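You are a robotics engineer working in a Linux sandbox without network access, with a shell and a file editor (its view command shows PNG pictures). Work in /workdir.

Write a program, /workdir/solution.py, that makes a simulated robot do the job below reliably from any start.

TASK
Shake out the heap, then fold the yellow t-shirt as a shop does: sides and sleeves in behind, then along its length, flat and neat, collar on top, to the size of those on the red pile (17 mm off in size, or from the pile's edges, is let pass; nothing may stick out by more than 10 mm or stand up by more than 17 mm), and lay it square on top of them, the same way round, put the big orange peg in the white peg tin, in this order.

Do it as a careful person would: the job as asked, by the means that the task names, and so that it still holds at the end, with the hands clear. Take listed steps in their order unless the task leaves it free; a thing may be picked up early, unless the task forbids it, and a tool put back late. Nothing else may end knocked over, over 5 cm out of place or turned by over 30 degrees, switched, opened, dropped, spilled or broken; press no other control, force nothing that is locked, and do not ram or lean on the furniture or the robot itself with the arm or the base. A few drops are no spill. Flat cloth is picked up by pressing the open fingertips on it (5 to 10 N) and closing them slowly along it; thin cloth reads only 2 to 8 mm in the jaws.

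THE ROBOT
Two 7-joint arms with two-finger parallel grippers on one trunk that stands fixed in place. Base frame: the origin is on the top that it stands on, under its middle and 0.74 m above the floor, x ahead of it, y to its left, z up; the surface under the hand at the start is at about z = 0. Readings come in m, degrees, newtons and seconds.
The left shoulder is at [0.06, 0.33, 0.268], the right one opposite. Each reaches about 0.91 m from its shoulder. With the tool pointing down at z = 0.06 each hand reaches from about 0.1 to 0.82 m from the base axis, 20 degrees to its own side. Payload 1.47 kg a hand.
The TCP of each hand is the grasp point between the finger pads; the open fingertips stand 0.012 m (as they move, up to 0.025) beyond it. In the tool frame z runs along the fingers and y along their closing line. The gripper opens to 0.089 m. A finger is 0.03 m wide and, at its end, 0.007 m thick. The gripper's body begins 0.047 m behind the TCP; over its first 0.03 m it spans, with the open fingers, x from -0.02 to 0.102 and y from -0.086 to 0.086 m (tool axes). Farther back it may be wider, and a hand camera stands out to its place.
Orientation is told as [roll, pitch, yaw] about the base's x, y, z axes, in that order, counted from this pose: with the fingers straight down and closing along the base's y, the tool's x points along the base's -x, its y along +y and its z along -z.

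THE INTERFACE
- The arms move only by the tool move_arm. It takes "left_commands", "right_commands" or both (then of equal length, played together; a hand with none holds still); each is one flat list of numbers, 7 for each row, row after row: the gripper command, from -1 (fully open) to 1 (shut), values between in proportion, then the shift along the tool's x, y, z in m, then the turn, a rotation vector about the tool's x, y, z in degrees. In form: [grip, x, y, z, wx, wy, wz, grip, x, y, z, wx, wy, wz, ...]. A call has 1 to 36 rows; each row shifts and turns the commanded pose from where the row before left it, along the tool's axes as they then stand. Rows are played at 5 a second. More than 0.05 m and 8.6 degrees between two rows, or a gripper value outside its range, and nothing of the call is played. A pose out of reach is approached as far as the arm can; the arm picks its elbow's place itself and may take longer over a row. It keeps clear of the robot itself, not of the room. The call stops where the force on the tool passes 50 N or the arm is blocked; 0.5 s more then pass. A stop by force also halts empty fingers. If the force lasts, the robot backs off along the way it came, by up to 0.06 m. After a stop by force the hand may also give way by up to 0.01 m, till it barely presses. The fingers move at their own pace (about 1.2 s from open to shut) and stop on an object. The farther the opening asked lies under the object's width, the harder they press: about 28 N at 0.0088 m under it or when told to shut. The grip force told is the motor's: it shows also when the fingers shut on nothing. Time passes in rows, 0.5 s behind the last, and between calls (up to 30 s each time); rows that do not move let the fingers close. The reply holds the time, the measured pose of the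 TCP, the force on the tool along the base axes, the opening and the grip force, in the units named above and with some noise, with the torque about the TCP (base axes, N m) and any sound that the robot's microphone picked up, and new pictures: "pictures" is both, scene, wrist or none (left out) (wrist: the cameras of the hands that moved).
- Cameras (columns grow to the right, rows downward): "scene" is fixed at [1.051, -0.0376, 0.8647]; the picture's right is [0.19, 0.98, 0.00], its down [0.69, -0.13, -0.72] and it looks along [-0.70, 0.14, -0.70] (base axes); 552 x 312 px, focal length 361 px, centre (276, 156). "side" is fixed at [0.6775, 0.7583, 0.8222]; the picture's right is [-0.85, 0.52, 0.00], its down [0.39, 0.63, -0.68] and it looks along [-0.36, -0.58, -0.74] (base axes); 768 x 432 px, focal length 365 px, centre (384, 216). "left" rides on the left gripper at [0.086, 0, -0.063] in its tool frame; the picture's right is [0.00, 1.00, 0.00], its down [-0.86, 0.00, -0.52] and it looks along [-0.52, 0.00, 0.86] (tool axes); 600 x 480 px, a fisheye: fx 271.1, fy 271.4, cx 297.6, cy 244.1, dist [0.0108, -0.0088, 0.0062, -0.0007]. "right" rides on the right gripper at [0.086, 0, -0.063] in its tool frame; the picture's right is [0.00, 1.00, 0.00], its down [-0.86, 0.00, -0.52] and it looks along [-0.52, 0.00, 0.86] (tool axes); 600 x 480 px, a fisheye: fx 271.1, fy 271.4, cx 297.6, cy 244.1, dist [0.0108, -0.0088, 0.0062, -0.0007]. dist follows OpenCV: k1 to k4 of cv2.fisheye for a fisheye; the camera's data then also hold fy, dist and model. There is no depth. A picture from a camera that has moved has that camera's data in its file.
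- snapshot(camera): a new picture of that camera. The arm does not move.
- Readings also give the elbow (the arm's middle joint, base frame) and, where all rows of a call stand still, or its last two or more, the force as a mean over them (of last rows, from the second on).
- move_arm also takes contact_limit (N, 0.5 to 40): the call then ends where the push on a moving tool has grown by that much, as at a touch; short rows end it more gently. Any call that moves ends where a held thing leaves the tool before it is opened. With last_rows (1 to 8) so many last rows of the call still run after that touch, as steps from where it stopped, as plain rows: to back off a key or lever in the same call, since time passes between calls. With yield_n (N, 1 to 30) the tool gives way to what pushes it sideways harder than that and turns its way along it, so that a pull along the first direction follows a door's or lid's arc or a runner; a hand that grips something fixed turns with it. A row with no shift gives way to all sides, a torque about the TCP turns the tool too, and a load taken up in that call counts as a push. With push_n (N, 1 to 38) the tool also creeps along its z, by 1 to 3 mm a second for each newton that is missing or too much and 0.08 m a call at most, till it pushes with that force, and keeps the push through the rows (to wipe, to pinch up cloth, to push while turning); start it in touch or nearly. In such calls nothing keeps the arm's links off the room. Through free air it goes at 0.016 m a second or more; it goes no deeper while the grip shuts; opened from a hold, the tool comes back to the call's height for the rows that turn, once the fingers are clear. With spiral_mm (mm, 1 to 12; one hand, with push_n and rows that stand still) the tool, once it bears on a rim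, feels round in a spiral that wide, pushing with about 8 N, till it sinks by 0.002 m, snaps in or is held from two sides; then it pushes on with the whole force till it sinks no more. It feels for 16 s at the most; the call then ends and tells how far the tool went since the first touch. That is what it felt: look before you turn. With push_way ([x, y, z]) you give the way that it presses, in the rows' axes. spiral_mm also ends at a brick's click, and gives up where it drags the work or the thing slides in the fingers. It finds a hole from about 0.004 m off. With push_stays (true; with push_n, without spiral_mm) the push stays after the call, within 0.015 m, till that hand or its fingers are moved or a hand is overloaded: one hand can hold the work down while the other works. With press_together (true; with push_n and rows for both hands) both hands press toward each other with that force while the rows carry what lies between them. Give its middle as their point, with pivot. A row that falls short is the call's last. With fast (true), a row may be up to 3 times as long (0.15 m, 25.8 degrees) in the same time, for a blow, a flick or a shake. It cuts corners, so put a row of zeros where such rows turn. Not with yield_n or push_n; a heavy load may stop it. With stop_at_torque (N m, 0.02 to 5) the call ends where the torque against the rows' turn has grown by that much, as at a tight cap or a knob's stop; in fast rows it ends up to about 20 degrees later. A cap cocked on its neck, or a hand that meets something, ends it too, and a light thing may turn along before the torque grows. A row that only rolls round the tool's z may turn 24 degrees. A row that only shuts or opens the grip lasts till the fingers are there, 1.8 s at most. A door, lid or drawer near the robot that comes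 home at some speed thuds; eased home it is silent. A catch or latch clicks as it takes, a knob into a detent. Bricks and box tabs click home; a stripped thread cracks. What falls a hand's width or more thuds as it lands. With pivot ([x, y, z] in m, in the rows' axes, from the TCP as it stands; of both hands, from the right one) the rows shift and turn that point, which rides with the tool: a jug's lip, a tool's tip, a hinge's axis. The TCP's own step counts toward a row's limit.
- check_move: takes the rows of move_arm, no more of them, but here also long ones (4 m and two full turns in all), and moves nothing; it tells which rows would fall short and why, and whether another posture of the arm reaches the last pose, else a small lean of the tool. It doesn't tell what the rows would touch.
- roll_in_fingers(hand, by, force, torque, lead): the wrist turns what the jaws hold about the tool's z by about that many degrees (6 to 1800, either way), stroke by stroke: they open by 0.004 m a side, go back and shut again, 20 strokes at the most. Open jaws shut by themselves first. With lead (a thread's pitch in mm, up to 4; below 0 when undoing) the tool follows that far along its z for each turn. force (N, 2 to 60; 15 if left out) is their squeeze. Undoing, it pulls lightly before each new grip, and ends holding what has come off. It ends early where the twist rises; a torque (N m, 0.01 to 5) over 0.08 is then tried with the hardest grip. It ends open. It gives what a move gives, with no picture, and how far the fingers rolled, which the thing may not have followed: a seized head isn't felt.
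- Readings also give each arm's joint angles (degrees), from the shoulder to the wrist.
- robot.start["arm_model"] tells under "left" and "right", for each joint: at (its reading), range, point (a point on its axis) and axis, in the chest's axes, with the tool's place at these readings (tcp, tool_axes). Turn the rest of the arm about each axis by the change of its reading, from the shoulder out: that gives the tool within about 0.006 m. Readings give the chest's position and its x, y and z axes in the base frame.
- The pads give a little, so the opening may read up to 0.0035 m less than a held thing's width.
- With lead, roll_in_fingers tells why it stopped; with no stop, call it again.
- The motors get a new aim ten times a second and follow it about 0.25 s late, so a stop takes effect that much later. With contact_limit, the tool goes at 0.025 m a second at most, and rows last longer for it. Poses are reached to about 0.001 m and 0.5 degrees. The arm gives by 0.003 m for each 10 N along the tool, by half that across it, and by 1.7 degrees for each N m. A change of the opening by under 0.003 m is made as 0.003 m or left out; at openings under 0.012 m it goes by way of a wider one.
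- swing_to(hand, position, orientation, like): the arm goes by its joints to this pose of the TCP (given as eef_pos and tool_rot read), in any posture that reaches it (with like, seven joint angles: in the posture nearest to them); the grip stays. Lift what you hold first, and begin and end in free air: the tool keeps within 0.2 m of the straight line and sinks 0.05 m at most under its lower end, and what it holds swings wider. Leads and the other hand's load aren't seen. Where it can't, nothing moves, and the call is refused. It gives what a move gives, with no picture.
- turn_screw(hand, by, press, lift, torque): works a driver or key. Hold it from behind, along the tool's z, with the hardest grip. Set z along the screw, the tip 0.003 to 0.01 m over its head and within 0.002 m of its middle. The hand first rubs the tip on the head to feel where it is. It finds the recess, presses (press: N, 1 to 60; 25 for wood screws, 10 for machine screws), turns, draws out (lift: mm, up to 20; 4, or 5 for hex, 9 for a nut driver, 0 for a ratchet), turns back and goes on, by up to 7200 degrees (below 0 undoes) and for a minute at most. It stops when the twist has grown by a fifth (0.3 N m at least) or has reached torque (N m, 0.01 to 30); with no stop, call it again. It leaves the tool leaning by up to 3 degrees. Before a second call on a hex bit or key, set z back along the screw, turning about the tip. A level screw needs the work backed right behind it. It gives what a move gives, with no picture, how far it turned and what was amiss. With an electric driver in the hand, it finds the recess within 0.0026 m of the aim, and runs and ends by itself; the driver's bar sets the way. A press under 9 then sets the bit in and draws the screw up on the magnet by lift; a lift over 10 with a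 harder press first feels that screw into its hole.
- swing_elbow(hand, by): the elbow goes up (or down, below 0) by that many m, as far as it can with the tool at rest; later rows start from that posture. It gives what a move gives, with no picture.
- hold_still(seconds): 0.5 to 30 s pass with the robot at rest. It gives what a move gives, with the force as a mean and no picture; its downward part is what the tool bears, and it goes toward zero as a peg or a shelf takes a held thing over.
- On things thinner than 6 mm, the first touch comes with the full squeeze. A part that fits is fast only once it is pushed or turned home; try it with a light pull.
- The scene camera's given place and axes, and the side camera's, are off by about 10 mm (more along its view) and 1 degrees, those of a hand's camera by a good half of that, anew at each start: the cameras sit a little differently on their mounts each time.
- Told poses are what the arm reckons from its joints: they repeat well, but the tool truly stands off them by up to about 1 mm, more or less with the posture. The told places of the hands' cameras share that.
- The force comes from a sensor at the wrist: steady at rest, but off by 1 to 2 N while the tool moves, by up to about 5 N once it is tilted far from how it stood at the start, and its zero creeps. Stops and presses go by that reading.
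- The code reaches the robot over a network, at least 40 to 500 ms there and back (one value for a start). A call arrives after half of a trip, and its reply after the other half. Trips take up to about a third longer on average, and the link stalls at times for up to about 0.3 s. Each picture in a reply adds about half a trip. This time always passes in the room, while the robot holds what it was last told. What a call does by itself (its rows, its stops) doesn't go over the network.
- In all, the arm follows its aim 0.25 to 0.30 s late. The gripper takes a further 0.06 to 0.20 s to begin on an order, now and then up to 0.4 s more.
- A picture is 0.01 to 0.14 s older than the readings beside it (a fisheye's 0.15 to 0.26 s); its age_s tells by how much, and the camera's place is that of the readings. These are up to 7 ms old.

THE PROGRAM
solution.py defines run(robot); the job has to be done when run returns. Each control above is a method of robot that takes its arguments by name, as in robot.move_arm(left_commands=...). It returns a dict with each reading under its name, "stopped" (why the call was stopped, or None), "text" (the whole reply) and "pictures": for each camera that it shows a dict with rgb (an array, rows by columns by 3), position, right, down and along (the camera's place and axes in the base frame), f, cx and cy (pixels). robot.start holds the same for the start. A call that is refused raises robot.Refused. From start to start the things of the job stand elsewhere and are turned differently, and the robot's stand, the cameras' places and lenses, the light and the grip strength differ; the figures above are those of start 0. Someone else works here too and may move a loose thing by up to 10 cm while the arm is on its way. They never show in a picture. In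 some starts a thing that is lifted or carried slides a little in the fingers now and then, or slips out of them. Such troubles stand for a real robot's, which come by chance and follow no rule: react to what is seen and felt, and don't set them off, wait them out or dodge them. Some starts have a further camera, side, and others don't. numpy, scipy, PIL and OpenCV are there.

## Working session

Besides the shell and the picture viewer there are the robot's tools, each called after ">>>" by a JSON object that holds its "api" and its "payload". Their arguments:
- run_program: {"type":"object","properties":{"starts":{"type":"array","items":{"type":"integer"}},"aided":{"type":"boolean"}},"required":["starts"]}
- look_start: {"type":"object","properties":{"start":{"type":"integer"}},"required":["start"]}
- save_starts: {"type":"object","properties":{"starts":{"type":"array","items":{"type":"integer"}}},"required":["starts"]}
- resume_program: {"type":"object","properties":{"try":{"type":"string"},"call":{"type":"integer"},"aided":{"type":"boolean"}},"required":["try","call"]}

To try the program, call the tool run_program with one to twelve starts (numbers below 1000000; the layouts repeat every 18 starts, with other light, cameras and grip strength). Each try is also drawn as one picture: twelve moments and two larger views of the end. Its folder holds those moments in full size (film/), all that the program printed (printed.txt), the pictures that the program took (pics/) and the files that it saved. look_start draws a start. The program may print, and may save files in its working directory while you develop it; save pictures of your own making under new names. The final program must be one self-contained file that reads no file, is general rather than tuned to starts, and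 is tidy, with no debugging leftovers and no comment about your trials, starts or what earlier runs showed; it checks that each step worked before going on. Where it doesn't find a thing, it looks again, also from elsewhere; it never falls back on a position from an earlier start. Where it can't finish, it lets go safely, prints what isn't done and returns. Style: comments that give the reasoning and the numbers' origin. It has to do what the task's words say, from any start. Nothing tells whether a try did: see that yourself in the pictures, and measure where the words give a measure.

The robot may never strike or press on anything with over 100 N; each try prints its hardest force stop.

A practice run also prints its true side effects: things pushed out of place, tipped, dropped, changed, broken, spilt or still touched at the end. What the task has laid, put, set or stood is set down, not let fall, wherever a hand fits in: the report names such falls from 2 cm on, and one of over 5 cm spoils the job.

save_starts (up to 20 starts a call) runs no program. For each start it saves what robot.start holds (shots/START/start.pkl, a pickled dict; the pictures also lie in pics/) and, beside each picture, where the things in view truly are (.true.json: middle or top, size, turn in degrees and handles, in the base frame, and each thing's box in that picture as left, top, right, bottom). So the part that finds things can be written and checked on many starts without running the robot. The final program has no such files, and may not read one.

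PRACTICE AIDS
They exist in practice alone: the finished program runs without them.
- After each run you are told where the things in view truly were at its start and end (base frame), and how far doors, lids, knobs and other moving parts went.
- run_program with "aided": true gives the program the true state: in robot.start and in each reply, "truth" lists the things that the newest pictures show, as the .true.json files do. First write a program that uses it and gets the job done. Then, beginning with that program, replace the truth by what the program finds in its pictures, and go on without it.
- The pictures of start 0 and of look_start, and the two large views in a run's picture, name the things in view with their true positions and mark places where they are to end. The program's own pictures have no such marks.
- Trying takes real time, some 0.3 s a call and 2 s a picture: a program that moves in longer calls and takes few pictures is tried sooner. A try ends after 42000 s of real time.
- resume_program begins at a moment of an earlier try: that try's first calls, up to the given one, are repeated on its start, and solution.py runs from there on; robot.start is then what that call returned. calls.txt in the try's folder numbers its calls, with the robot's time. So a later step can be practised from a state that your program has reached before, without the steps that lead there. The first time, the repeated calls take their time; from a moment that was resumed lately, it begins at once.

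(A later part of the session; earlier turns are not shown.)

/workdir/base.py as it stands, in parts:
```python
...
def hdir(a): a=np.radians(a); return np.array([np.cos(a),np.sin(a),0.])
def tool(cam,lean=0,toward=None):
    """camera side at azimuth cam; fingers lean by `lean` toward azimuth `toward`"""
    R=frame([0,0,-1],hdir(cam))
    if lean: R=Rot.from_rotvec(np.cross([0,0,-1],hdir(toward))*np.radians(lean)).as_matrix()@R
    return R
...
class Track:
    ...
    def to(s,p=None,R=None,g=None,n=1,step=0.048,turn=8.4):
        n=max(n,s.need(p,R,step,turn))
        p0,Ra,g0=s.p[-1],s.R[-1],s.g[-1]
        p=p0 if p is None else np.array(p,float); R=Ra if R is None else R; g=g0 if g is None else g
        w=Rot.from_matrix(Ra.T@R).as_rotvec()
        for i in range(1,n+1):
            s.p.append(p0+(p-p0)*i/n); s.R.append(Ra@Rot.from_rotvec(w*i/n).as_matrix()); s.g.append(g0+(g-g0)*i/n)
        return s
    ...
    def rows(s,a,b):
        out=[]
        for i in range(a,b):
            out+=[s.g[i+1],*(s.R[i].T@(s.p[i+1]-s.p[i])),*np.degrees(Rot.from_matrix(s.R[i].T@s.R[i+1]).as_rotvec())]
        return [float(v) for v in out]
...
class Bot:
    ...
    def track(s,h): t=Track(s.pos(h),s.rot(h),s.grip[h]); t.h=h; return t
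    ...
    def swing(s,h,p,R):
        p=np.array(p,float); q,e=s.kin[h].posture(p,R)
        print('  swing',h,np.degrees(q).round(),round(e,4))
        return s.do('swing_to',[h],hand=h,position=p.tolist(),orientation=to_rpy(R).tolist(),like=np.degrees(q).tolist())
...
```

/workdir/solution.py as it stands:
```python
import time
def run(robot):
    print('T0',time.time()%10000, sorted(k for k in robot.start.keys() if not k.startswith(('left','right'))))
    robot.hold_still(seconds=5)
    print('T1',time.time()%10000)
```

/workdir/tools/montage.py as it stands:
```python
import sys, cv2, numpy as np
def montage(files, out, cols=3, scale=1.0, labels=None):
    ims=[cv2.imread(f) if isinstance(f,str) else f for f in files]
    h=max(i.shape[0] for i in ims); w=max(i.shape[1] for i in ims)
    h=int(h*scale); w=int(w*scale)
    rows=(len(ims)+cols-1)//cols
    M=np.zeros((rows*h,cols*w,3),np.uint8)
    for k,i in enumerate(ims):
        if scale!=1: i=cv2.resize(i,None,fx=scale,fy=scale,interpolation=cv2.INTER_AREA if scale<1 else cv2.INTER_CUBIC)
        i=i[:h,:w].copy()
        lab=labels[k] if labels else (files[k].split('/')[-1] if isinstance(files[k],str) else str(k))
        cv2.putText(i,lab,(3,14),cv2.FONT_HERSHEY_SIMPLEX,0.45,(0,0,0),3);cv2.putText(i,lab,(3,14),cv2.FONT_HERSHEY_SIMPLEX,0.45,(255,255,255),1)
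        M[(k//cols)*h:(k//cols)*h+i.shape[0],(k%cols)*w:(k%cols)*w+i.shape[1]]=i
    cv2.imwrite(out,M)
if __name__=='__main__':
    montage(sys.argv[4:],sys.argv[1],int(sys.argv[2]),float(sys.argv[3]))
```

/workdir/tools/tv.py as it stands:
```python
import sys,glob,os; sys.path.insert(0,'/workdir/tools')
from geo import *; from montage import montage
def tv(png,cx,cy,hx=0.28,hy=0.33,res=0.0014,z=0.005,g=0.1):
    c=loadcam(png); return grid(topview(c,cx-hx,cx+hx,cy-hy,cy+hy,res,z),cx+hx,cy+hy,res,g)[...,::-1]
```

>>> {"api": "resume_program", "payload": {"try": "005_start0", "call": 2}}

```text
start 0: the program ran to its end; ended at 16 s after 1 calls; force stops 0; side effects: none; picture: runs/007_start0/film.png
truly, at the start (base frame, m): yellow t-shirt middle [0.572, 0.541, 0.032], its own corners (two of the hem, then the upper outer ends) [[0.494, 0.527, 0.001], [0.565, 0.544, 0.001], [0.633, 0.45, 0.001], [0.508, 0.611, 0.001]], the middle of its top edge [0.658, 0.529, 0.005], 20% lying open; big orange peg middle [0.241, -0.28, 0.008], turned 5.0 degrees; white peg tin top [0.376, -0.403, 0.004], turned 172.0 degrees; folded red t-shirt middle [0.24, 0.526, 0.031], turned -110.0 degrees; folded red t-shirt middle [0.236, 0.533, 0.01], turned -112.0 degrees; teal swim shorts middle [0.545, -0.371, 0.031], its own corners (two of the hem, then the upper outer ends) [[0.502, -0.339, 0.001], [0.531, -0.451, 0.001], [0.578, -0.413, 0.004], [0.599, -0.378, 0.001]], the middle of its top edge [0.655, -0.394, 0.02], 24% lying open; white peg tin middle [0.376, -0.403, 0.03], turned -98.0 degrees
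truly, at the end (base frame, m): yellow t-shirt middle [0.572, 0.541, 0.032], its own corners (two of the hem, then the upper outer ends) [[0.494, 0.527, 0.001], [0.565, 0.544, 0.001], [0.633, 0.45, 0.001], [0.508, 0.611, 0.001]], the middle of its top edge [0.658, 0.529, 0.005], 20% lying open; big orange peg middle [0.241, -0.28, 0.008], turned 5.0 degrees; white peg tin top [0.376, -0.403, 0.004], turned 172.0 degrees; white peg tin middle [0.376, -0.403, 0.03], turned -98.0 degrees; teal swim shorts middle [0.545, -0.371, 0.031], its own corners (two of the hem, then the upper outer ends) [[0.502, -0.339, 0.001], [0.531, -0.451, 0.001], [0.578, -0.413, 0.004], [0.599, -0.378, 0.001]], the middle of its top edge [0.655, -0.394, 0.02], 24% lying open; folded red t-shirt middle [0.24, 0.526, 0.031], turned -110.0 degrees; folded red t-shirt middle [0.236, 0.533, 0.01], turned -112.0 degrees; folded blue swim shorts middle [0.524, 0.214, -0.177], turned -89.0 degrees
T0 8587.708642959595 ['arm_model', 'chest axes', 'chest position', 'clock', 'pictures', 'stopped', 'text']
T1 8597.758159637451
```

>>> {"api": "resume_program", "payload": {"try": "005_start1", "call": 2}}

```text
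start 1: the program ran to its end; ended at 16 s after 1 calls; force stops 0; side effects: none; picture: runs/008_start1/film.png
truly, at the start (base frame, m): yellow t-shirt middle [0.58, 0.581, 0.032], its own corners (two of the hem, then the upper outer ends) [[0.502, 0.573, 0.001], [0.574, 0.585, 0.001], [0.635, 0.486, 0.001], [0.521, 0.655, 0.001]], the middle of its top edge [0.665, 0.563, 0.005], 20% lying open; big orange peg middle [0.297, -0.254, 0.008], turned -26.0 degrees; white peg tin top [0.372, -0.382, 0.004], turned -163.0 degrees; folded red t-shirt middle [0.329, 0.521, 0.031], turned -66.0 degrees; white peg tin middle [0.372, -0.382, 0.03], turned -73.0 degrees; folded red t-shirt middle [0.321, 0.523, 0.01], turned -68.0 degrees
truly, at the end (base frame, m): yellow t-shirt middle [0.58, 0.581, 0.032], its own corners (two of the hem, then the upper outer ends) [[0.502, 0.573, 0.001], [0.574, 0.585, 0.001], [0.635, 0.486, 0.001], [0.521, 0.655, 0.001]], the middle of its top edge [0.665, 0.563, 0.005], 20% lying open; big orange peg middle [0.297, -0.254, 0.008], turned -26.0 degrees; white peg tin top [0.372, -0.382, 0.004], turned -163.0 degrees; folded red t-shirt middle [0.329, 0.521, 0.031], turned -66.0 degrees; white peg tin middle [0.372, -0.382, 0.03], turned -73.0 degrees; folded red t-shirt middle [0.321, 0.523, 0.01], turned -68.0 degrees; teal swim shorts middle [0.595, -0.37, 0.031], its own corners (two of the hem, then the upper outer ends) [[0.552, -0.339, 0.001], [0.582, -0.451, 0.001], [0.628, -0.412, 0.004], [0.649, -0.378, 0.001]], the middle of its top edge [0.705, -0.394, 0.02], 24% lying open
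T0 8675.742787599564 ['arm_model', 'chest axes', 'chest position', 'clock', 'pictures', 'stopped', 'text']
T1 8685.436764717102
```

>>> {"api": "resume_program", "payload": {"try": "005_start0", "call": 2}}

```text
start 0: the program ran to its end; ended at 16 s after 1 calls; force stops 0; side effects: none; picture: runs/009_start0/film.png
truly, at the start (base frame, m): yellow t-shirt middle [0.572, 0.541, 0.032], its own corners (two of the hem, then the upper outer ends) [[0.494, 0.527, 0.001], [0.565, 0.544, 0.001], [0.633, 0.45, 0.001], [0.508, 0.611, 0.001]], the middle of its top edge [0.658, 0.529, 0.005], 20% lying open; big orange peg middle [0.241, -0.28, 0.008], turned 5.0 degrees; white peg tin top [0.376, -0.403, 0.004], turned 172.0 degrees; folded red t-shirt middle [0.24, 0.526, 0.031], turned -110.0 degrees; folded red t-shirt middle [0.236, 0.533, 0.01], turned -112.0 degrees; teal swim shorts middle [0.545, -0.371, 0.031], its own corners (two of the hem, then the upper outer ends) [[0.502, -0.339, 0.001], [0.531, -0.451, 0.001], [0.578, -0.413, 0.004], [0.599, -0.378, 0.001]], the middle of its top edge [0.655, -0.394, 0.02], 24% lying open; white peg tin middle [0.376, -0.403, 0.03], turned -98.0 degrees
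truly, at the end (base frame, m): yellow t-shirt middle [0.572, 0.541, 0.032], its own corners (two of the hem, then the upper outer ends) [[0.494, 0.527, 0.001], [0.565, 0.544, 0.001], [0.633, 0.45, 0.001], [0.508, 0.611, 0.001]], the middle of its top edge [0.658, 0.529, 0.005], 20% lying open; big orange peg middle [0.241, -0.28, 0.008], turned 5.0 degrees; white peg tin top [0.376, -0.403, 0.004], turned 172.0 degrees; white peg tin middle [0.376, -0.403, 0.03], turned -98.0 degrees; teal swim shorts middle [0.545, -0.371, 0.031], its own corners (two of the hem, then the upper outer ends) [[0.502, -0.339, 0.001], [0.531, -0.451, 0.001], [0.578, -0.413, 0.004], [0.599, -0.378, 0.001]], the middle of its top edge [0.655, -0.394, 0.02], 24% lying open; folded red t-shirt middle [0.24, 0.526, 0.031], turned -110.0 degrees; folded red t-shirt middle [0.236, 0.533, 0.01], turned -112.0 degrees; folded blue swim shorts middle [0.524, 0.214, -0.177], turned -89.0 degrees
T0 8776.45162153244 ['arm_model', 'chest axes', 'chest position', 'clock', 'pictures', 'stopped', 'text']
T1 8788.450811862946
```

```bash
cd /workdir && ls runs/003_start0/pics/*.png runs/004_start*/pics/*.png | sed 's/runs\///' | tr '\n' ' '; echo; cat runs/004_start7/solution.py | head -70
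```

```text
003_start0/pics/000_left.png 003_start0/pics/000_right.png 003_start0/pics/000_scene.png 003_start0/pics/000_side.png 003_start0/pics/001_left.png 003_start0/pics/002_left.png 003_start0/pics/004_left.png 003_start0/pics/006_left.png 003_start0/pics/006_scene.png 003_start0/pics/007_left.png 003_start0/pics/007_scene.png 003_start0/pics/008_left.png 003_start0/pics/008_right.png 003_start0/pics/008_scene.png 003_start0/pics/009_right.png 003_start0/pics/009_scene.png 004_start13/pics/000_left.png 004_start13/pics/000_right.png 004_start13/pics/000_scene.png 004_start13/pics/000_side.png 004_start13/pics/004_left.png 004_start13/pics/005_left.png 004_start13/pics/007_left.png 004_start13/pics/007_right.png 004_start13/pics/007_scene.png 004_start13/pics/008_side.png 004_start13/pics/011_left.png 004_start13/pics/011_scene.png 004_start13/pics/012_side.png 004_start5/pics/000_left.png 004_start5/pics/000_right.png 004_start5/pics/000_scene.png 004_start5/pics/000_side.png 004_start5/pics/004_left.png 004_start5/pics/006_left.png 004_start5/pics/006_right.png 004_start5/pics/006_scene.png 004_start5/pics/007_side.png 004_start5/pics/008_left.png 004_start5/pics/008_right.png 004_start5/pics/008_scene.png 004_start5/pics/009_side.png 004_start5/pics/012_left.png 004_start5/pics/012_scene.png 004_start5/pics/013_side.png 004_start7/pics/000_left.png 004_start7/pics/000_right.png 004_start7/pics/000_scene.png 004_start7/pics/000_side.png 004_start7/pics/016_left.png 004_start7/pics/018_left.png 004_start7/pics/020_left.png 004_start7/pics/020_right.png 004_start7/pics/020_scene.png 004_start7/pics/021_side.png 004_start7/pics/024_left.png 004_start7/pics/024_scene.png 004_start7/pics/025_side.png 004_start9/pics/000_left.png 004_start9/pics/000_right.png 004_start9/pics/000_scene.png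 004_start9/pics/000_side.png 004_start9/pics/004_left.png 004_start9/pics/005_left.png 004_start9/pics/007_left.png 004_start9/pics/007_right.png 004_start9/pics/007_scene.png 004_start9/pics/008_side.png 004_start9/pics/011_left.png 004_start9/pics/011_scene.png 004_start9/pics/012_side.png 
import sys,os
sys.path.insert(0,'/workdir')
from base import *
def run(robot):
    print('T0',time.time())
    b=Bot(robot); b.tell()
    own=b.own(); c=np.array(b.T['yellow t-shirt']['centre'])
    peg=np.array(b.T['big orange peg']['centre']); yc=peg[1]+0.33
    b.swing('right',[0.35,yc-0.42,0.35],tool(-90))
    b.swing('left',[0.40,yc+0.1,0.2],tool(60))
    if b.start==7:
        for o in (0.089,0.04):
            t=b.track('left').to([0.40,yc+0.1,tipext(o)+0.008],g=G(o)).wait(3); b.play(t)
            t=b.track('left').by([0,0,-0.008]).wait(3); b.play(t)
            t=b.track('left').by([0,0,-0.002]).wait(3); b.play(t)
            t=b.track('left').by([0,0,0.03]); b.play(t)
        b.play(b.track('left').by([0,0,0.15]))
    k={7:3,13:2,5:None,9:0}[b.start]
    if k is None:
        R=tool(60); p=c*[1,1,0]+[0,0,0.07]
        t=b.track('left').to(p+[0,0,0.12],R).to(p).to(g=1).wait(5)
    else:
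        d=unit((c-own[k])*[1,1,0]); az=np.degrees(np.arctan2(d[1],d[0]))
        cam=(az+90+45)%180-45
        R=tool(cam); p=own[k]*[1,1,0]+d*0.012+[0,0,tipext(0.05)-0.001]
        t=b.track('left').to(p+[0,0,0.17],R,g=G(0.05)).wait(1); b.play(t,pictures='wrist')
        t=b.track('left').to(p+[0,0,0.02]).to(p,n=2).wait(1).to(p+[0,0,0.001],g=1,n=5).wait(2)
    t.by([0,0,0.25]); b.play(t,pictures='wrist')
    top=np.array([0.40,yc+0.05,0.70])
    t=b.track('left').to(top,tool(70,45,-35))
    r=b.track('right').to([0.38,yc-0.36,0.42],tool(-90,45,90))
    b.play(t,r,pictures='both'); b.snap('side')
    if k is None:
        t=b.track('left')
        for i in range(3): t.by([0,0,-0.12],step=0.14).wait(1).by([0,0,0.12],step=0.14).wait(1)
        r=b.track('right').wait(len(t))
        b.play(t,r,fast=True,pictures='both'); b.snap('side')
    # lay down along y
    t=b.track('left').to([0.42,yc+0.25,0.55],tool(70,30,-35)).to([0.42,yc+0.1,0.2],tool(70)).to([0.42,yc-0.1,0.08]).to([0.42,yc-0.2,0.04]).to(g=-1).wait(3).by([0,0,0.1])
    r=b.track('right').to([0.3,yc-0.55,0.42],tool(-90))
    b.play(t,r)
    t=b.track('left').to([0.42,yc,0.38],tool(70,25,70)).wait(1); b.play(t,pictures='both'); b.snap('side')
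    robot.hold_still(seconds=2)
    print('T1',time.time())
```

```bash
cd /workdir && python tools/montage.py view/a.png 3 0.9 runs/004_start13/pics/004_left.png runs/004_start13/pics/007_right.png runs/004_start13/pics/011_left.png runs/004_start7/pics/016_left.png runs/004_start7/pics/020_right.png runs/004_start7/pics/024_left.png runs/003_start0/pics/001_left.png runs/003_start0/pics/002_left.png  runs/004_start9/pics/011_left.png; for s in 13 7 9; do grep "Y own" runs/004_start$s/printed.txt | sed -n '1p;$p;3p;4p'| cut -c1-200; done
```

```text
      Y own [[0.462, 0.185, 0.001], [0.535, 0.179, 0.001], [0.57, 0.068, 0.001], [0.502, 0.26, 0.001]] neck [0.619, 0.136, 0.005] c [0.541, 0.174, 0.032] top 0.111 open 0.21
      Y own [[0.462, 0.183, 0.002], [0.548, 0.146, 0.002], [0.569, 0.079, 0.254], [0.502, 0.26, 0.001]] neck [0.597, 0.088, 0.028] c [0.541, 0.146, 0.079] top 0.281 open 0.2
      Y own [[0.391, -0.178, 0.192], [0.473, -0.15, 0.342], [0.427, -0.154, 0.637], [0.464, -0.165, 0.2]] neck [0.384, -0.195, 0.418] c [0.431, -0.159, 0.401] top 0.657 open 0.1
      Y own [[0.402, 0.076, 0.002], [0.465, -0.071, 0.01], [0.455, -0.314, 0.008], [0.472, 0.039, 0.001]] neck [0.397, -0.112, 0.009] c [0.433, -0.108, 0.02] top 0.074 open 0.3
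      Y own [[0.485, 0.558, 0.001], [0.558, 0.565, 0.001], [0.612, 0.461, 0.001], [0.511, 0.639, 0.001]] neck [0.648, 0.537, 0.005] c [0.564, 0.561, 0.032] top 0.111 open 0.21
      Y own [[0.457, 0.572, 0.002], [0.54, 0.569, 0.002], [0.635, 0.549, 0.001], [0.505, 0.646, 0.23]] neck [0.609, 0.643, 0.082] c [0.542, 0.598, 0.095] top 0.265 open 0.18
      Y own [[0.397, 0.116, 0.428], [0.416, 0.036, 0.276], [0.391, 0.131, 0.302], [0.403, 0.136, 0.657]] neck [0.484, 0.144, 0.512] c [0.414, 0.119, 0.494] top 0.695 open 0.14
      Y own [[0.425, 0.117, 0.02], [0.41, 0.1, 0.002], [0.388, 0.223, 0.003], [0.366, -0.073, 0.029]] neck [0.475, 0.062, 0.018] c [0.412, 0.053, 0.019] top 0.051 open 0.28
      Y own [[0.526, 0.404, 0.001], [0.598, 0.413, 0.001], [0.655, 0.311, 0.001], [0.55, 0.486, 0.001]] neck [0.689, 0.387, 0.005] c [0.605, 0.409, 0.032] top 0.111 open 0.21
      Y own [[0.509, 0.371, 0.212], [0.544, 0.301, 0.069], [0.622, 0.407, 0.001], [0.487, 0.422, 0.109]] neck [0.535, 0.417, 0.055] c [0.545, 0.419, 0.15] top 0.285 open 0.13
      Y own [[0.396, -0.063, 0.639], [0.371, -0.136, 0.508], [0.468, -0.029, 0.386], [0.385, -0.015, 0.52]] neck [0.435, -0.066, 0.494] c [0.434, -0.034, 0.579] top 0.708 open 0.12
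      Y own [[0.359, -0.263, 0.014], [0.36, -0.213, 0.002], [0.484, -0.021, 0.001], [0.368, -0.117, 0.014]] neck [0.388, -0.105, 0.002] c [0.428, -0.176, 0.02] top 0.067 open 0.24
```

View /workdir/view/a.png

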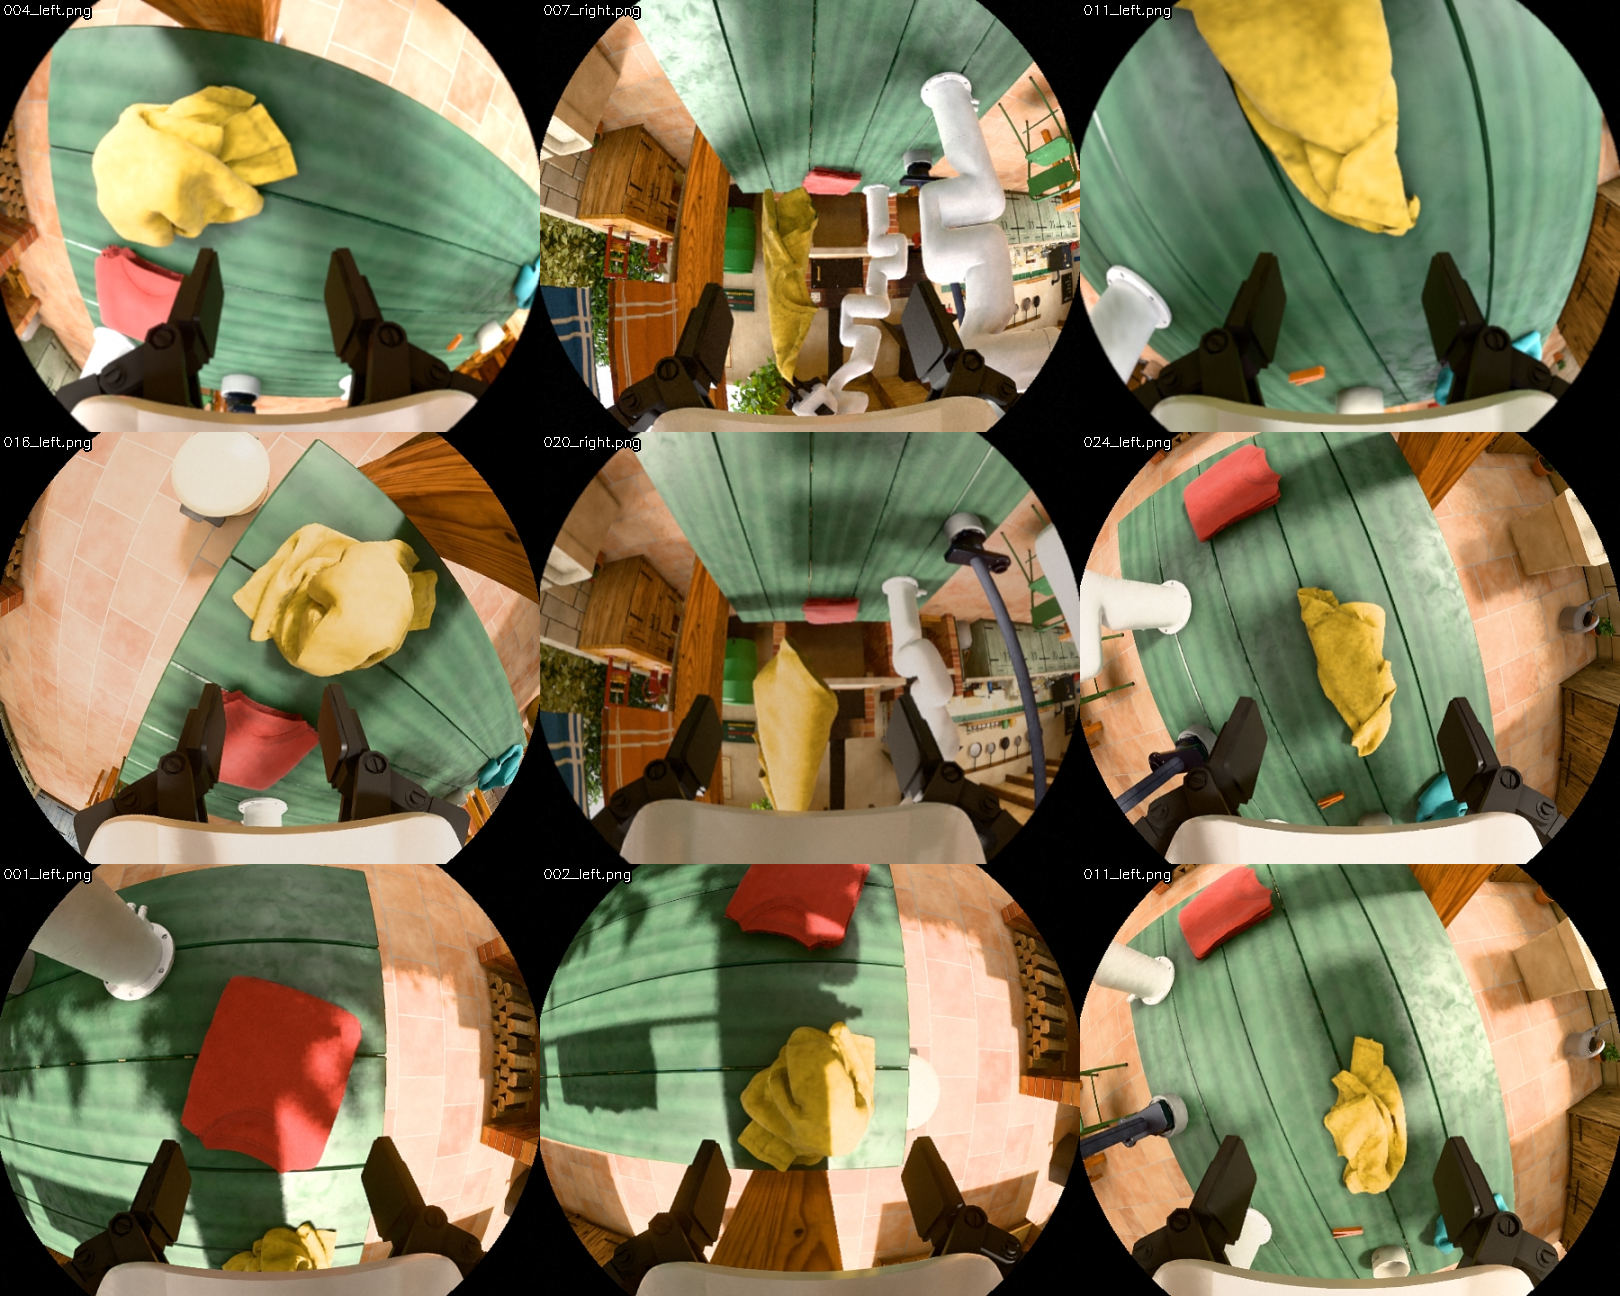

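```bash
cd /workdir && cat > /tmp/a.py <<'E'
import sys; sys.path.insert(0,'/workdir/tools')
from tv import *
ims=[tv('runs/005_start7/pics/013_left.png',0.34,0.06,0.2,0.25,0.0007),tv('runs/005_start5/pics/012_right.png',0.32,-0.08,0.2,0.25,0.0007)]
montage(ims,'view/a.png',2,1.0)
E
python /tmp/a.py
```

```text
(no output)
```

View /workdir/view/a.png

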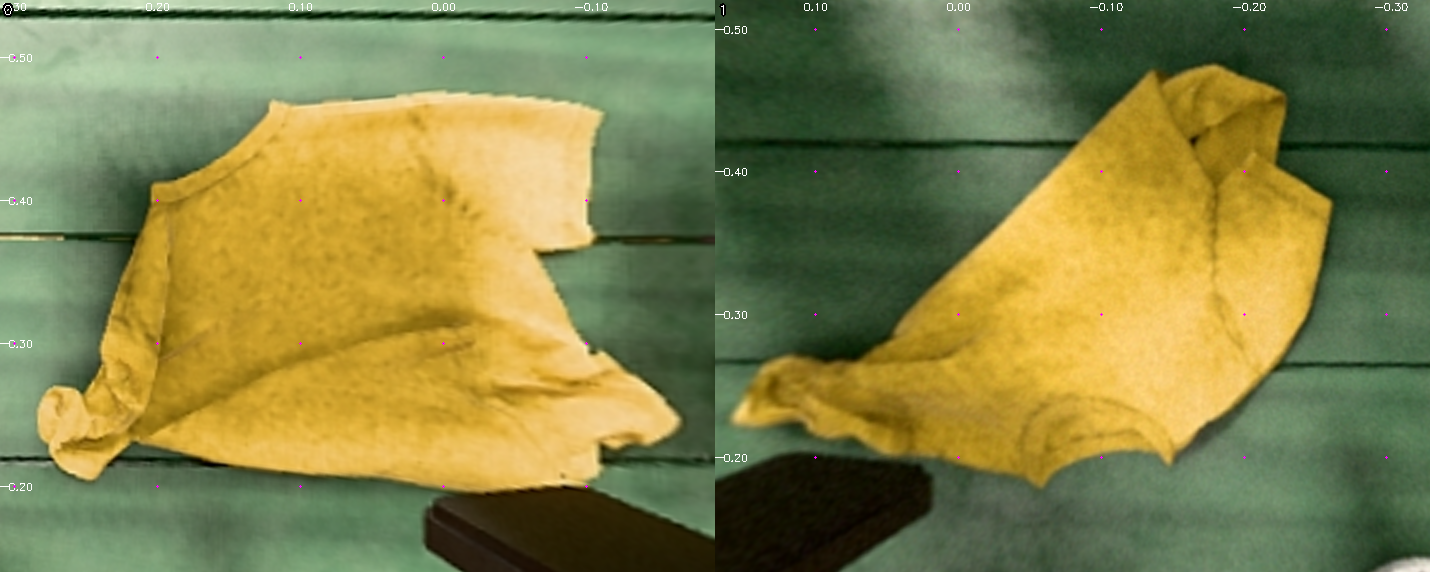

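```bash
cd /workdir && cat > tools/layouts.py <<'E'
import json,glob,numpy as np
def layout(s):
    T={}
    for f in sorted(glob.glob(f'/workdir/shots/{s}/pics/*.true.json')):
        for t in json.load(open(f))['things']:
            k=t['name']+('_top' if 'top' in t else '')
            if k=='folded red t-shirt' and t['centre'][2]<0.02: k+='_low'
            T[k]=t
    return T
def lay(s):
    T={}
    for k in (s+36,s+18,s):
        T.update(layout(k))
    return T
E
cat > /tmp/a.py <<'E'
import sys; sys.path.insert(0,'/workdir/tools')
from layouts import *; import cv2
from montage import montage
ims=[]
for s in range(18):
    T=lay(s); im=np.full((220,400,3),255,np.uint8)
    P=lambda p:(int(200-p[1]*250),int(200-p[0]*250))
    for y in(.33,-.33):
        cv2.circle(im,P((.06,y)),16,(0,0,0),1); cv2.circle(im,P((.06,y)),62,(200,200,200),1); cv2.circle(im,P((.06,y)),187,(200,200,200),1)
    cv2.circle(im,P((0,0)),10,(0,0,0),1)
    g=lambda k:np.array(T[k]['centre'][:2]) if k in T else np.full(2,np.nan)
    col={'yellow t-shirt':((0,200,230),25),'teal swim shorts':((200,200,0),25),'big orange peg':((0,120,255),7),'white peg tin':((128,128,128),11)}
    for k,(c,r) in col.items():
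        if k in T: cv2.circle(im,P(g(k)),r,c,-1)
    ne=np.nan
    if 'folded red t-shirt' in T:
        a=np.radians(T['folded red t-shirt']['yaw']+90); d=np.array([np.cos(a),np.sin(a)]); n=np.array([-d[1],d[0]]); c=g('folded red t-shirt')
        cv2.fillPoly(im,[np.array([P(c+i*.1145*d+j*.0945*n) for i,j in((1,1),(1,-1),(-1,-1),(-1,1))])],(0,0,220))
        ne=np.linalg.norm(c-.1145*d-[.06,.33])
    xe=g('yellow t-shirt')[0]+0.108
    if xe==xe: cv2.line(im,P((xe,1)),P((xe,-1)),(0,128,0),1)
    print(s,'heap',g('yellow t-shirt'),'pile',g('folded red t-shirt'),T.get('folded red t-shirt',{}).get('yaw'),'near-end r %.3f'%ne,'peg',g('big orange peg'),'tin',g('white peg tin'),'teal',g('teal swim shorts'))
    ims.append(im)
montage(ims,'view/a.png',4,1.0)
E
python /tmp/a.py
```

```text
0 heap [0.572 0.541] pile [0.24  0.526] -110.0 near-end r 0.246 peg [ 0.241 -0.28 ] tin [ 0.376 -0.403] teal [ 0.545 -0.371]
1 heap [0.58  0.581] pile [0.329 0.521] -66.0 near-end r 0.219 peg [ 0.297 -0.254] tin [ 0.372 -0.382] teal [ 0.595 -0.371]
2 heap [0.523 0.472] pile [0.206 0.546] -82.0 near-end r 0.203 peg [ 0.212 -0.23 ] tin [ 0.324 -0.349] teal [ 0.495 -0.371]
3 heap [0.621 0.594] pile [0.335 0.575] -90.0 near-end r 0.293 peg [ 0.297 -0.214] tin [ 0.399 -0.333] teal [ 0.595 -0.321]
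4 heap [0.595 0.464] pile [0.304 0.53 ] -102.0 near-end r 0.260 peg [ 0.309 -0.285] tin [ 0.42  -0.354] teal [ 0.595 -0.371]
5 heap [0.596 0.315] pile [0.32  0.402] -95.0 near-end r 0.167 peg [ 0.311 -0.439] tin [nan nan] teal [nan nan]
6 heap [0.579 0.568] pile [0.359 0.661] -92.0 near-end r 0.382 peg [ 0.312 -0.164] tin [ 0.39  -0.268] teal [ 0.595 -0.271]
7 heap [0.564 0.561] pile [0.291 0.521] -82.0 near-end r 0.211 peg [ 0.259 -0.231] tin [ 0.331 -0.358] teal [nan nan]
8 heap [0.582 0.424] pile [0.35  0.328] -106.0 near-end r 0.182 peg [ 0.311 -0.376] tin [ 0.398 -0.558] teal [nan nan]
9 heap [0.605 0.409] pile [0.294 0.398] -77.0 near-end r 0.130 peg [ 0.301 -0.406] tin [ 0.366 -0.536] teal [ 0.595 -0.521]
10 heap [0.442 0.661] pile [0.167 0.646] -90.0 near-end r 0.316 peg [ 0.155 -0.18 ] tin [ 0.266 -0.276] teal [ 0.445 -0.27 ]
11 heap [0.585 0.316] pile [0.345 0.264] -94.0 near-end r 0.180 peg [ 0.297 -0.511] tin [ 0.368 -0.626] teal [nan nan]
12 heap [0.559 0.18 ] pile [0.301 0.196] -77.0 near-end r 0.206 peg [ 0.259 -0.538] tin [ 0.297 -0.671] teal [nan nan]
13 heap [0.541 0.174] pile [0.291 0.216] -102.0 near-end r 0.149 peg [ 0.248 -0.556] tin [ 0.294 -0.683] teal [nan nan]
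14 heap [0.526 0.562] pile [0.24  0.601] -82.0 near-end r 0.264 peg [ 0.201 -0.185] tin [ 0.3  -0.32] teal [ 0.495 -0.32 ]
15 heap [0.616 0.438] pile [0.294 0.375] -84.0 near-end r 0.125 peg [ 0.292 -0.411] tin [ 0.344 -0.507] teal [nan nan]
16 heap [0.605 0.315] pile [0.317 0.299] -89.0 near-end r 0.146 peg [ 0.296 -0.533] tin [ 0.433 -0.628] teal [nan nan]
17 heap [0.557 0.663] pile [0.289 0.621] -61.0 near-end r 0.268 peg [ 0.257 -0.135] tin [ 0.315 -0.302] teal [ 0.545 -0.271]
```

View /workdir/view/a.png

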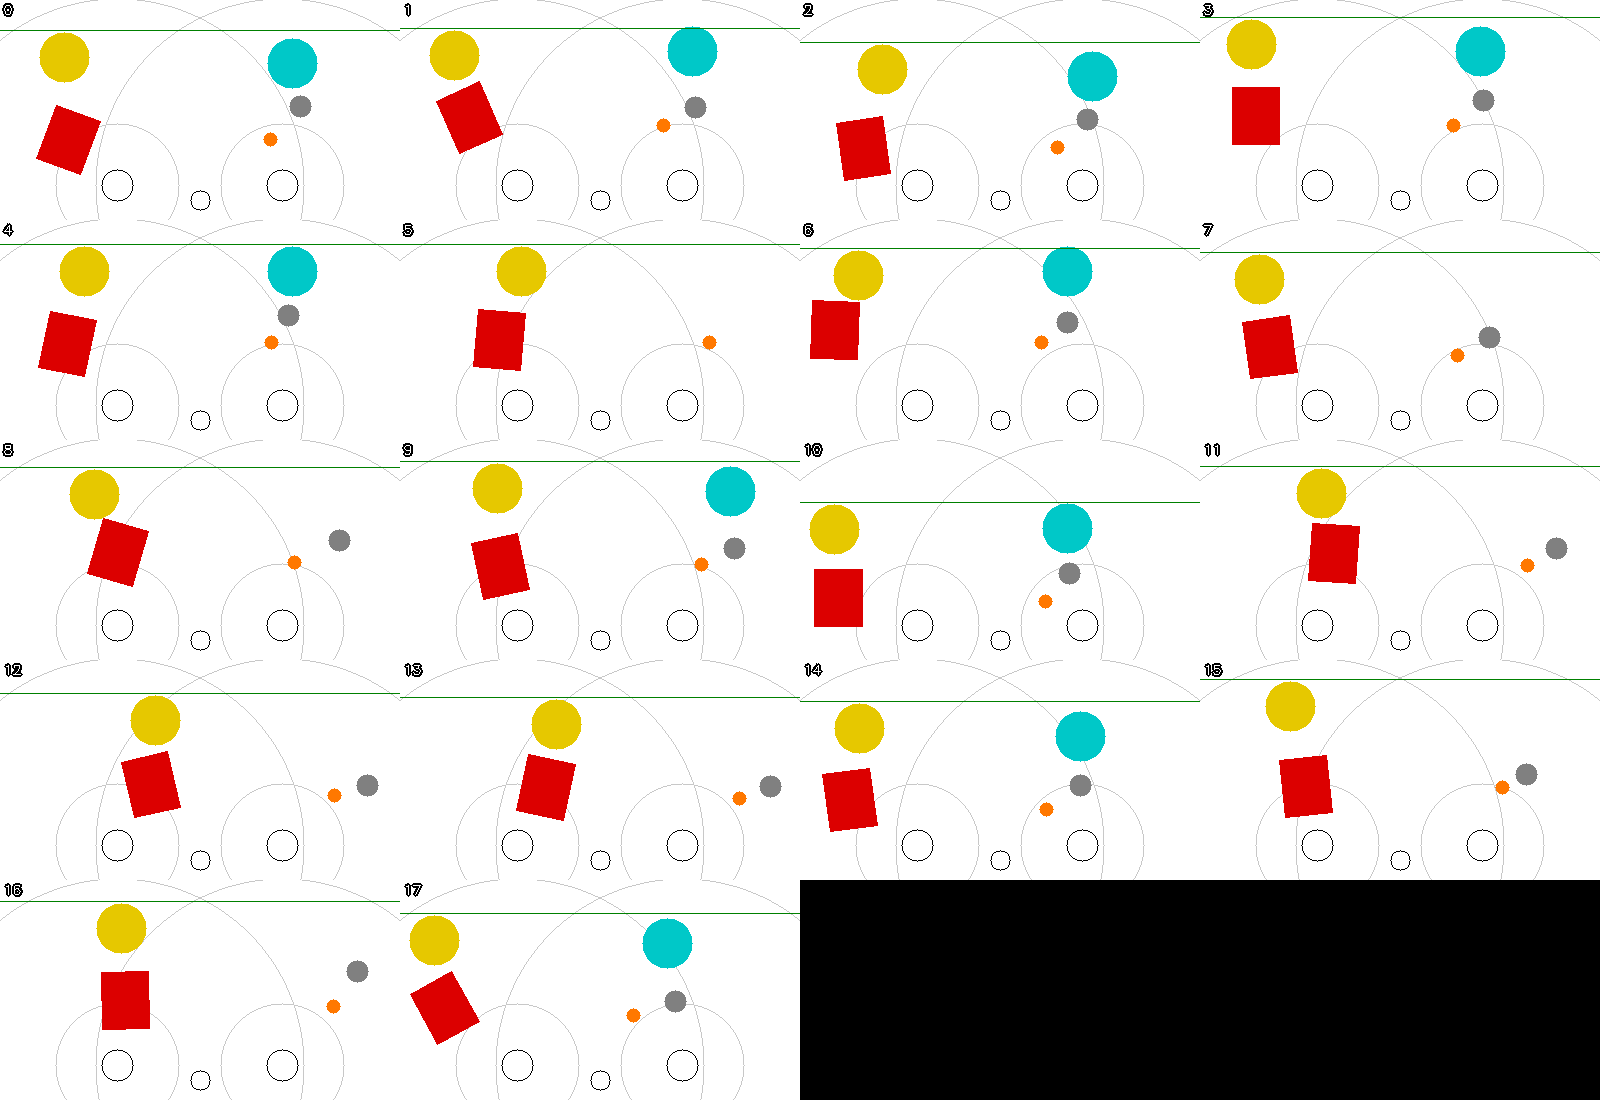

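```bash
cd /workdir && cat > solution.py <<'E'
import sys
sys.path.insert(0,'/workdir')
from base import *
import contextlib,io
def run(robot):
    with contextlib.redirect_stdout(io.StringIO()):
        b=Bot(robot)
        b.swing('right',[0.35,-0.45,0.35],tool(-90))
        b.swing('left',[0.42,0.33,0.25],tool(0))
    print(robot.start['arm_model']['left']['range'])
    f=open('log.txt','w')
    def chk(h,pts,tag):
        t=b.track(h)
        for p,R in pts: t.to(p,R,step=9,turn=999)
        try: L=robot.check_move(**{h+'_commands':t.rows(0,len(t))})
        except robot.Refused as e: L={'text':str(e)}
        print(tag,{k:v for k,v in L.items() if k!='text'},L['text'],file=f)
    B=np.array([0.06,0.33,0])
    for az in (0,60):
      for cam in (0,90):
        for lean in (0,15,30):
            pts=[(B+hdir(az)*0.36+[0,0,0.2],tool(cam))]+[(B+hdir(az)*r+[0,0,0.08],tool(cam,lean,180)) for r in (0.28,0.25,0.23,0.21,0.19,0.17,0.15,0.13)]
            chk('left',pts,f'in az{az} cam{cam} lean{lean}')
    for lean in (0,15,30):
        pts=[(B+hdir(-40)*0.4+[0,0,0.2],tool(45))]+[(B+hdir(-40)*r+[0,0,0.03],tool(45,lean,-40)) for r in (0.70,0.73,0.76,0.79,0.82,0.85,0.88,0.91)]
        chk('left',pts,f'out lean{lean}')
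E
cp solution.py exp/reach.py
```

```text
(no output)
```

>>> {"api": "run_program", "payload": {"starts": [3], "aided": true}}

```text
start 3: the program ran to its end; ended at 11 s after 17 calls; force stops 0; side effects: none; picture: runs/010_start3/film.png
truly, at the start (base frame, m): yellow t-shirt middle [0.621, 0.594, 0.032], its own corners (two of the hem, then the upper outer ends) [[0.541, 0.592, 0.001], [0.614, 0.598, 0.001], [0.667, 0.494, 0.001], [0.568, 0.673, 0.001]], the middle of its top edge [0.704, 0.568, 0.005], 21% lying open; big orange peg middle [0.297, -0.214, 0.008], turned 7.0 degrees; white peg tin top [0.399, -0.333, 0.004], turned -173.0 degrees; folded red t-shirt middle [0.335, 0.575, 0.031], turned -90.0 degrees; folded red t-shirt middle [0.329, 0.58, 0.01], turned -93.0 degrees; white peg tin middle [0.399, -0.333, 0.03], turned -83.0 degrees; teal swim shorts middle [0.595, -0.321, 0.031], its own corners (two of the hem, then the upper outer ends) [[0.552, -0.289, 0.001], [0.581, -0.401, 0.001], [0.628, -0.363, 0.004], [0.649, -0.329, 0.001]], the middle of its top edge [0.705, -0.344, 0.02], 24% lying open
truly, at the end (base frame, m): yellow t-shirt middle [0.621, 0.594, 0.032], its own corners (two of the hem, then the upper outer ends) [[0.541, 0.592, 0.001], [0.614, 0.598, 0.001], [0.667, 0.494, 0.001], [0.568, 0.673, 0.001]], the middle of its top edge [0.704, 0.568, 0.005], 21% lying open; big orange peg middle [0.297, -0.214, 0.008], turned 7.0 degrees; white peg tin top [0.399, -0.333, 0.004], turned -173.0 degrees; folded red t-shirt middle [0.335, 0.575, 0.031], turned -90.0 degrees; white peg tin middle [0.399, -0.333, 0.03], turned -83.0 degrees; folded red t-shirt middle [0.329, 0.58, 0.01], turned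 -93.0 degrees; teal swim shorts middle [0.595, -0.321, 0.031], its own corners (two of the hem, then the upper outer ends) [[0.552, -0.289, 0.001], [0.581, -0.401, 0.001], [0.628, -0.363, 0.004], [0.649, -0.329, 0.001]], the middle of its top edge [0.705, -0.344, 0.02], 24% lying open
[[-175.0, 175.0], [-116.0, 118.0], [-175.0, 175.0], [-3.0, 181.0], [-175.0, 175.0], [-95.0, 178.0], [-175.0, 175.0]]
```

```bash
cd /workdir && cat $(ls -d runs/*_start3 | tail -1)/log.txt | cut -c1-520
```

```text
in az0 cam0 lean0 {'stopped': None, 'left hand would fall short': 'row 8, 9 (row 8: joint 2, 4 at its end (1 is at the shoulder); short by 0.005 m and 0.0 degrees; another posture of the arm reaches the last pose)', 'truth': [{'name': 'yellow t-shirt', 'centre': [0.621, 0.594, 0.032], 'corners': [[0.664, 0.474, 0.008], [0.718, 0.546, 0.002], [0.553, 0.696, 0.003], [0.522, 0.648, 0.004]], 'top_z': 0.111, 'own_corners': [[0.541, 0.592, 0.001], [0.614, 0.598, 0.001], [0.667, 0.494, 0.001], [0.568, 0.673, 0.001]], 'lie
in az0 cam0 lean15 {'stopped': None, 'every row is in reach': '', 'truth': [{'name': 'yellow t-shirt', 'centre': [0.621, 0.594, 0.032], 'corners': [[0.664, 0.474, 0.008], [0.718, 0.546, 0.002], [0.553, 0.696, 0.003], [0.522, 0.648, 0.004]], 'top_z': 0.111, 'own_corners': [[0.541, 0.592, 0.001], [0.614, 0.598, 0.001], [0.667, 0.494, 0.001], [0.568, 0.673, 0.001]], 'lies_open': 0.21, 'neck': [0.704, 0.568, 0.005]}, {'name': 'big orange peg', 'centre': [0.297, -0.214, 0.008], 'size': [0.068, 0.018, 0.016], 'yaw': 7.0,
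in az0 cam0 lean30 {'stopped': None, 'every row is in reach': '', 'truth': [{'name': 'yellow t-shirt', 'centre': [0.621, 0.594, 0.032], 'corners': [[0.664, 0.474, 0.008], [0.718, 0.546, 0.002], [0.553, 0.696, 0.003], [0.522, 0.648, 0.004]], 'top_z': 0.111, 'own_corners': [[0.541, 0.592, 0.001], [0.614, 0.598, 0.001], [0.667, 0.494, 0.001], [0.568, 0.673, 0.001]], 'lies_open': 0.21, 'neck': [0.704, 0.568, 0.005]}, {'name': 'big orange peg', 'centre': [0.297, -0.214, 0.008], 'size': [0.068, 0.018, 0.016], 'yaw': 7.0,
in az0 cam90 lean0 {'stopped': None, 'left hand would fall short': 'row 8, 9 (row 8: joint 4 at its end (1 is at the shoulder); short by 0.01 m and 0.0 degrees; no clear posture reaches the last pose from here; it does with the tool turned by [0.0, 30.0, 0.0] degrees about the base axes)', 'truth': [{'name': 'yellow t-shirt', 'centre': [0.621, 0.594, 0.032], 'corners': [[0.664, 0.474, 0.008], [0.718, 0.546, 0.002], [0.553, 0.696, 0.003], [0.522, 0.648, 0.004]], 'top_z': 0.111, 'own_corners': [[0.541, 0.592, 0.001],
in az0 cam90 lean15 {'stopped': None, 'left hand would fall short': "row 9 (row 9: the arm would meet the robot's body; short by 0.013 m and 0.0 degrees; no clear posture reaches the last pose from here; it does with the tool turned by [0.0, 15.0, 0.0] degrees about the base axes)", 'truth': [{'name': 'yellow t-shirt', 'centre': [0.621, 0.594, 0.032], 'corners': [[0.664, 0.474, 0.008], [0.718, 0.546, 0.002], [0.553, 0.696, 0.003], [0.522, 0.648, 0.004]], 'top_z': 0.111, 'own_corners': [[0.541, 0.592, 0.001], [0.614
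in az0 cam90 lean30 {'stopped': None, 'every row is in reach': '', 'truth': [{'name': 'yellow t-shirt', 'centre': [0.621, 0.594, 0.032], 'corners': [[0.664, 0.474, 0.008], [0.718, 0.546, 0.002], [0.553, 0.696, 0.003], [0.522, 0.648, 0.004]], 'top_z': 0.111, 'own_corners': [[0.541, 0.592, 0.001], [0.614, 0.598, 0.001], [0.667, 0.494, 0.001], [0.568, 0.673, 0.001]], 'lies_open': 0.21, 'neck': [0.704, 0.568, 0.005]}, {'name': 'big orange peg', 'centre': [0.297, -0.214, 0.008], 'size': [0.068, 0.018, 0.016], 'yaw': 7.0
in az60 cam0 lean0 {'stopped': None, 'left hand would fall short': 'row 8, 9 (row 8: joint 2, 4 at its end (1 is at the shoulder); short by 0.004 m and 0.0 degrees; no clear posture reaches the last pose from here; it does with the tool turned by [-15.0, 0.0, 0.0] degrees about the base axes)', 'truth': [{'name': 'yellow t-shirt', 'centre': [0.621, 0.594, 0.032], 'corners': [[0.664, 0.474, 0.008], [0.718, 0.546, 0.002], [0.553, 0.696, 0.003], [0.522, 0.648, 0.004]], 'top_z': 0.111, 'own_corners': [[0.541, 0.592, 0.
in az60 cam0 lean15 {'stopped': None, 'every row is in reach': '', 'truth': [{'name': 'yellow t-shirt', 'centre': [0.621, 0.594, 0.032], 'corners': [[0.664, 0.474, 0.008], [0.718, 0.546, 0.002], [0.553, 0.696, 0.003], [0.522, 0.648, 0.004]], 'top_z': 0.111, 'own_corners': [[0.541, 0.592, 0.001], [0.614, 0.598, 0.001], [0.667, 0.494, 0.001], [0.568, 0.673, 0.001]], 'lies_open': 0.21, 'neck': [0.704, 0.568, 0.005]}, {'name': 'big orange peg', 'centre': [0.297, -0.214, 0.008], 'size': [0.068, 0.018, 0.016], 'yaw': 7.0
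in az60 cam0 lean30 {'stopped': None, 'every row is in reach': '', 'truth': [{'name': 'yellow t-shirt', 'centre': [0.621, 0.594, 0.032], 'corners': [[0.664, 0.474, 0.008], [0.718, 0.546, 0.002], [0.553, 0.696, 0.003], [0.522, 0.648, 0.004]], 'top_z': 0.111, 'own_corners': [[0.541, 0.592, 0.001], [0.614, 0.598, 0.001], [0.667, 0.494, 0.001], [0.568, 0.673, 0.001]], 'lies_open': 0.21, 'neck': [0.704, 0.568, 0.005]}, {'name': 'big orange peg', 'centre': [0.297, -0.214, 0.008], 'size': [0.068, 0.018, 0.016], 'yaw': 7.0
in az60 cam90 lean0 {'stopped': None, 'left hand would fall short': 'row 8, 9 (row 8: joint 2, 4 at its end (1 is at the shoulder); short by 0.004 m and 0.0 degrees; another posture of the arm reaches the last pose)', 'truth': [{'name': 'yellow t-shirt', 'centre': [0.621, 0.594, 0.032], 'corners': [[0.664, 0.474, 0.008], [0.718, 0.546, 0.002], [0.553, 0.696, 0.003], [0.522, 0.648, 0.004]], 'top_z': 0.111, 'own_corners': [[0.541, 0.592, 0.001], [0.614, 0.598, 0.001], [0.667, 0.494, 0.001], [0.568, 0.673, 0.001]], 'l
in az60 cam90 lean15 {'stopped': None, 'every row is in reach': '', 'truth': [{'name': 'yellow t-shirt', 'centre': [0.621, 0.594, 0.032], 'corners': [[0.664, 0.474, 0.008], [0.718, 0.546, 0.002], [0.553, 0.696, 0.003], [0.522, 0.648, 0.004]], 'top_z': 0.111, 'own_corners': [[0.541, 0.592, 0.001], [0.614, 0.598, 0.001], [0.667, 0.494, 0.001], [0.568, 0.673, 0.001]], 'lies_open': 0.21, 'neck': [0.704, 0.568, 0.005]}, {'name': 'big orange peg', 'centre': [0.297, -0.214, 0.008], 'size': [0.068, 0.018, 0.016], 'yaw': 7.
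in az60 cam90 lean30 {'stopped': None, 'every row is in reach': '', 'truth': [{'name': 'yellow t-shirt', 'centre': [0.621, 0.594, 0.032], 'corners': [[0.664, 0.474, 0.008], [0.718, 0.546, 0.002], [0.553, 0.696, 0.003], [0.522, 0.648, 0.004]], 'top_z': 0.111, 'own_corners': [[0.541, 0.592, 0.001], [0.614, 0.598, 0.001], [0.667, 0.494, 0.001], [0.568, 0.673, 0.001]], 'lies_open': 0.21, 'neck': [0.704, 0.568, 0.005]}, {'name': 'big orange peg', 'centre': [0.297, -0.214, 0.008], 'size': [0.068, 0.018, 0.016], 'yaw': 7.
out lean0 {'stopped': None, 'left hand would fall short': 'row 3, 4, 5, 6, 7, 8, 9 (row 3: the arm is stretched; short by 0.005 m and 0.0 degrees; no clear posture reaches the last pose from here)', 'truth': [{'name': 'yellow t-shirt', 'centre': [0.621, 0.594, 0.032], 'corners': [[0.664, 0.474, 0.008], [0.718, 0.546, 0.002], [0.553, 0.696, 0.003], [0.522, 0.648, 0.004]], 'top_z': 0.111, 'own_corners': [[0.541, 0.592, 0.001], [0.614, 0.598, 0.001], [0.667, 0.494, 0.001], [0.568, 0.673, 0.001]], 'lies_open': 0.21, 'n
out lean15 {'stopped': None, 'left hand would fall short': 'row 5, 6, 7, 8, 9 (row 5: the arm is stretched; short by 0.004 m and 0.0 degrees; no clear posture reaches the last pose from here)', 'truth': [{'name': 'yellow t-shirt', 'centre': [0.621, 0.594, 0.032], 'corners': [[0.664, 0.474, 0.008], [0.718, 0.546, 0.002], [0.553, 0.696, 0.003], [0.522, 0.648, 0.004]], 'top_z': 0.111, 'own_corners': [[0.541, 0.592, 0.001], [0.614, 0.598, 0.001], [0.667, 0.494, 0.001], [0.568, 0.673, 0.001]], 'lies_open': 0.21, 'neck':
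out lean30 {'stopped': None, 'left hand would fall short': 'row 7, 8, 9 (row 7: the arm is stretched; short by 0.015 m and 0.0 degrees; no clear posture reaches the last pose from here)', 'truth': [{'name': 'yellow t-shirt', 'centre': [0.621, 0.594, 0.032], 'corners': [[0.664, 0.474, 0.008], [0.718, 0.546, 0.002], [0.553, 0.696, 0.003], [0.522, 0.648, 0.004]], 'top_z': 0.111, 'own_corners': [[0.541, 0.592, 0.001], [0.614, 0.598, 0.001], [0.667, 0.494, 0.001], [0.568, 0.673, 0.001]], 'lies_open': 0.21, 'neck': [0.70
```

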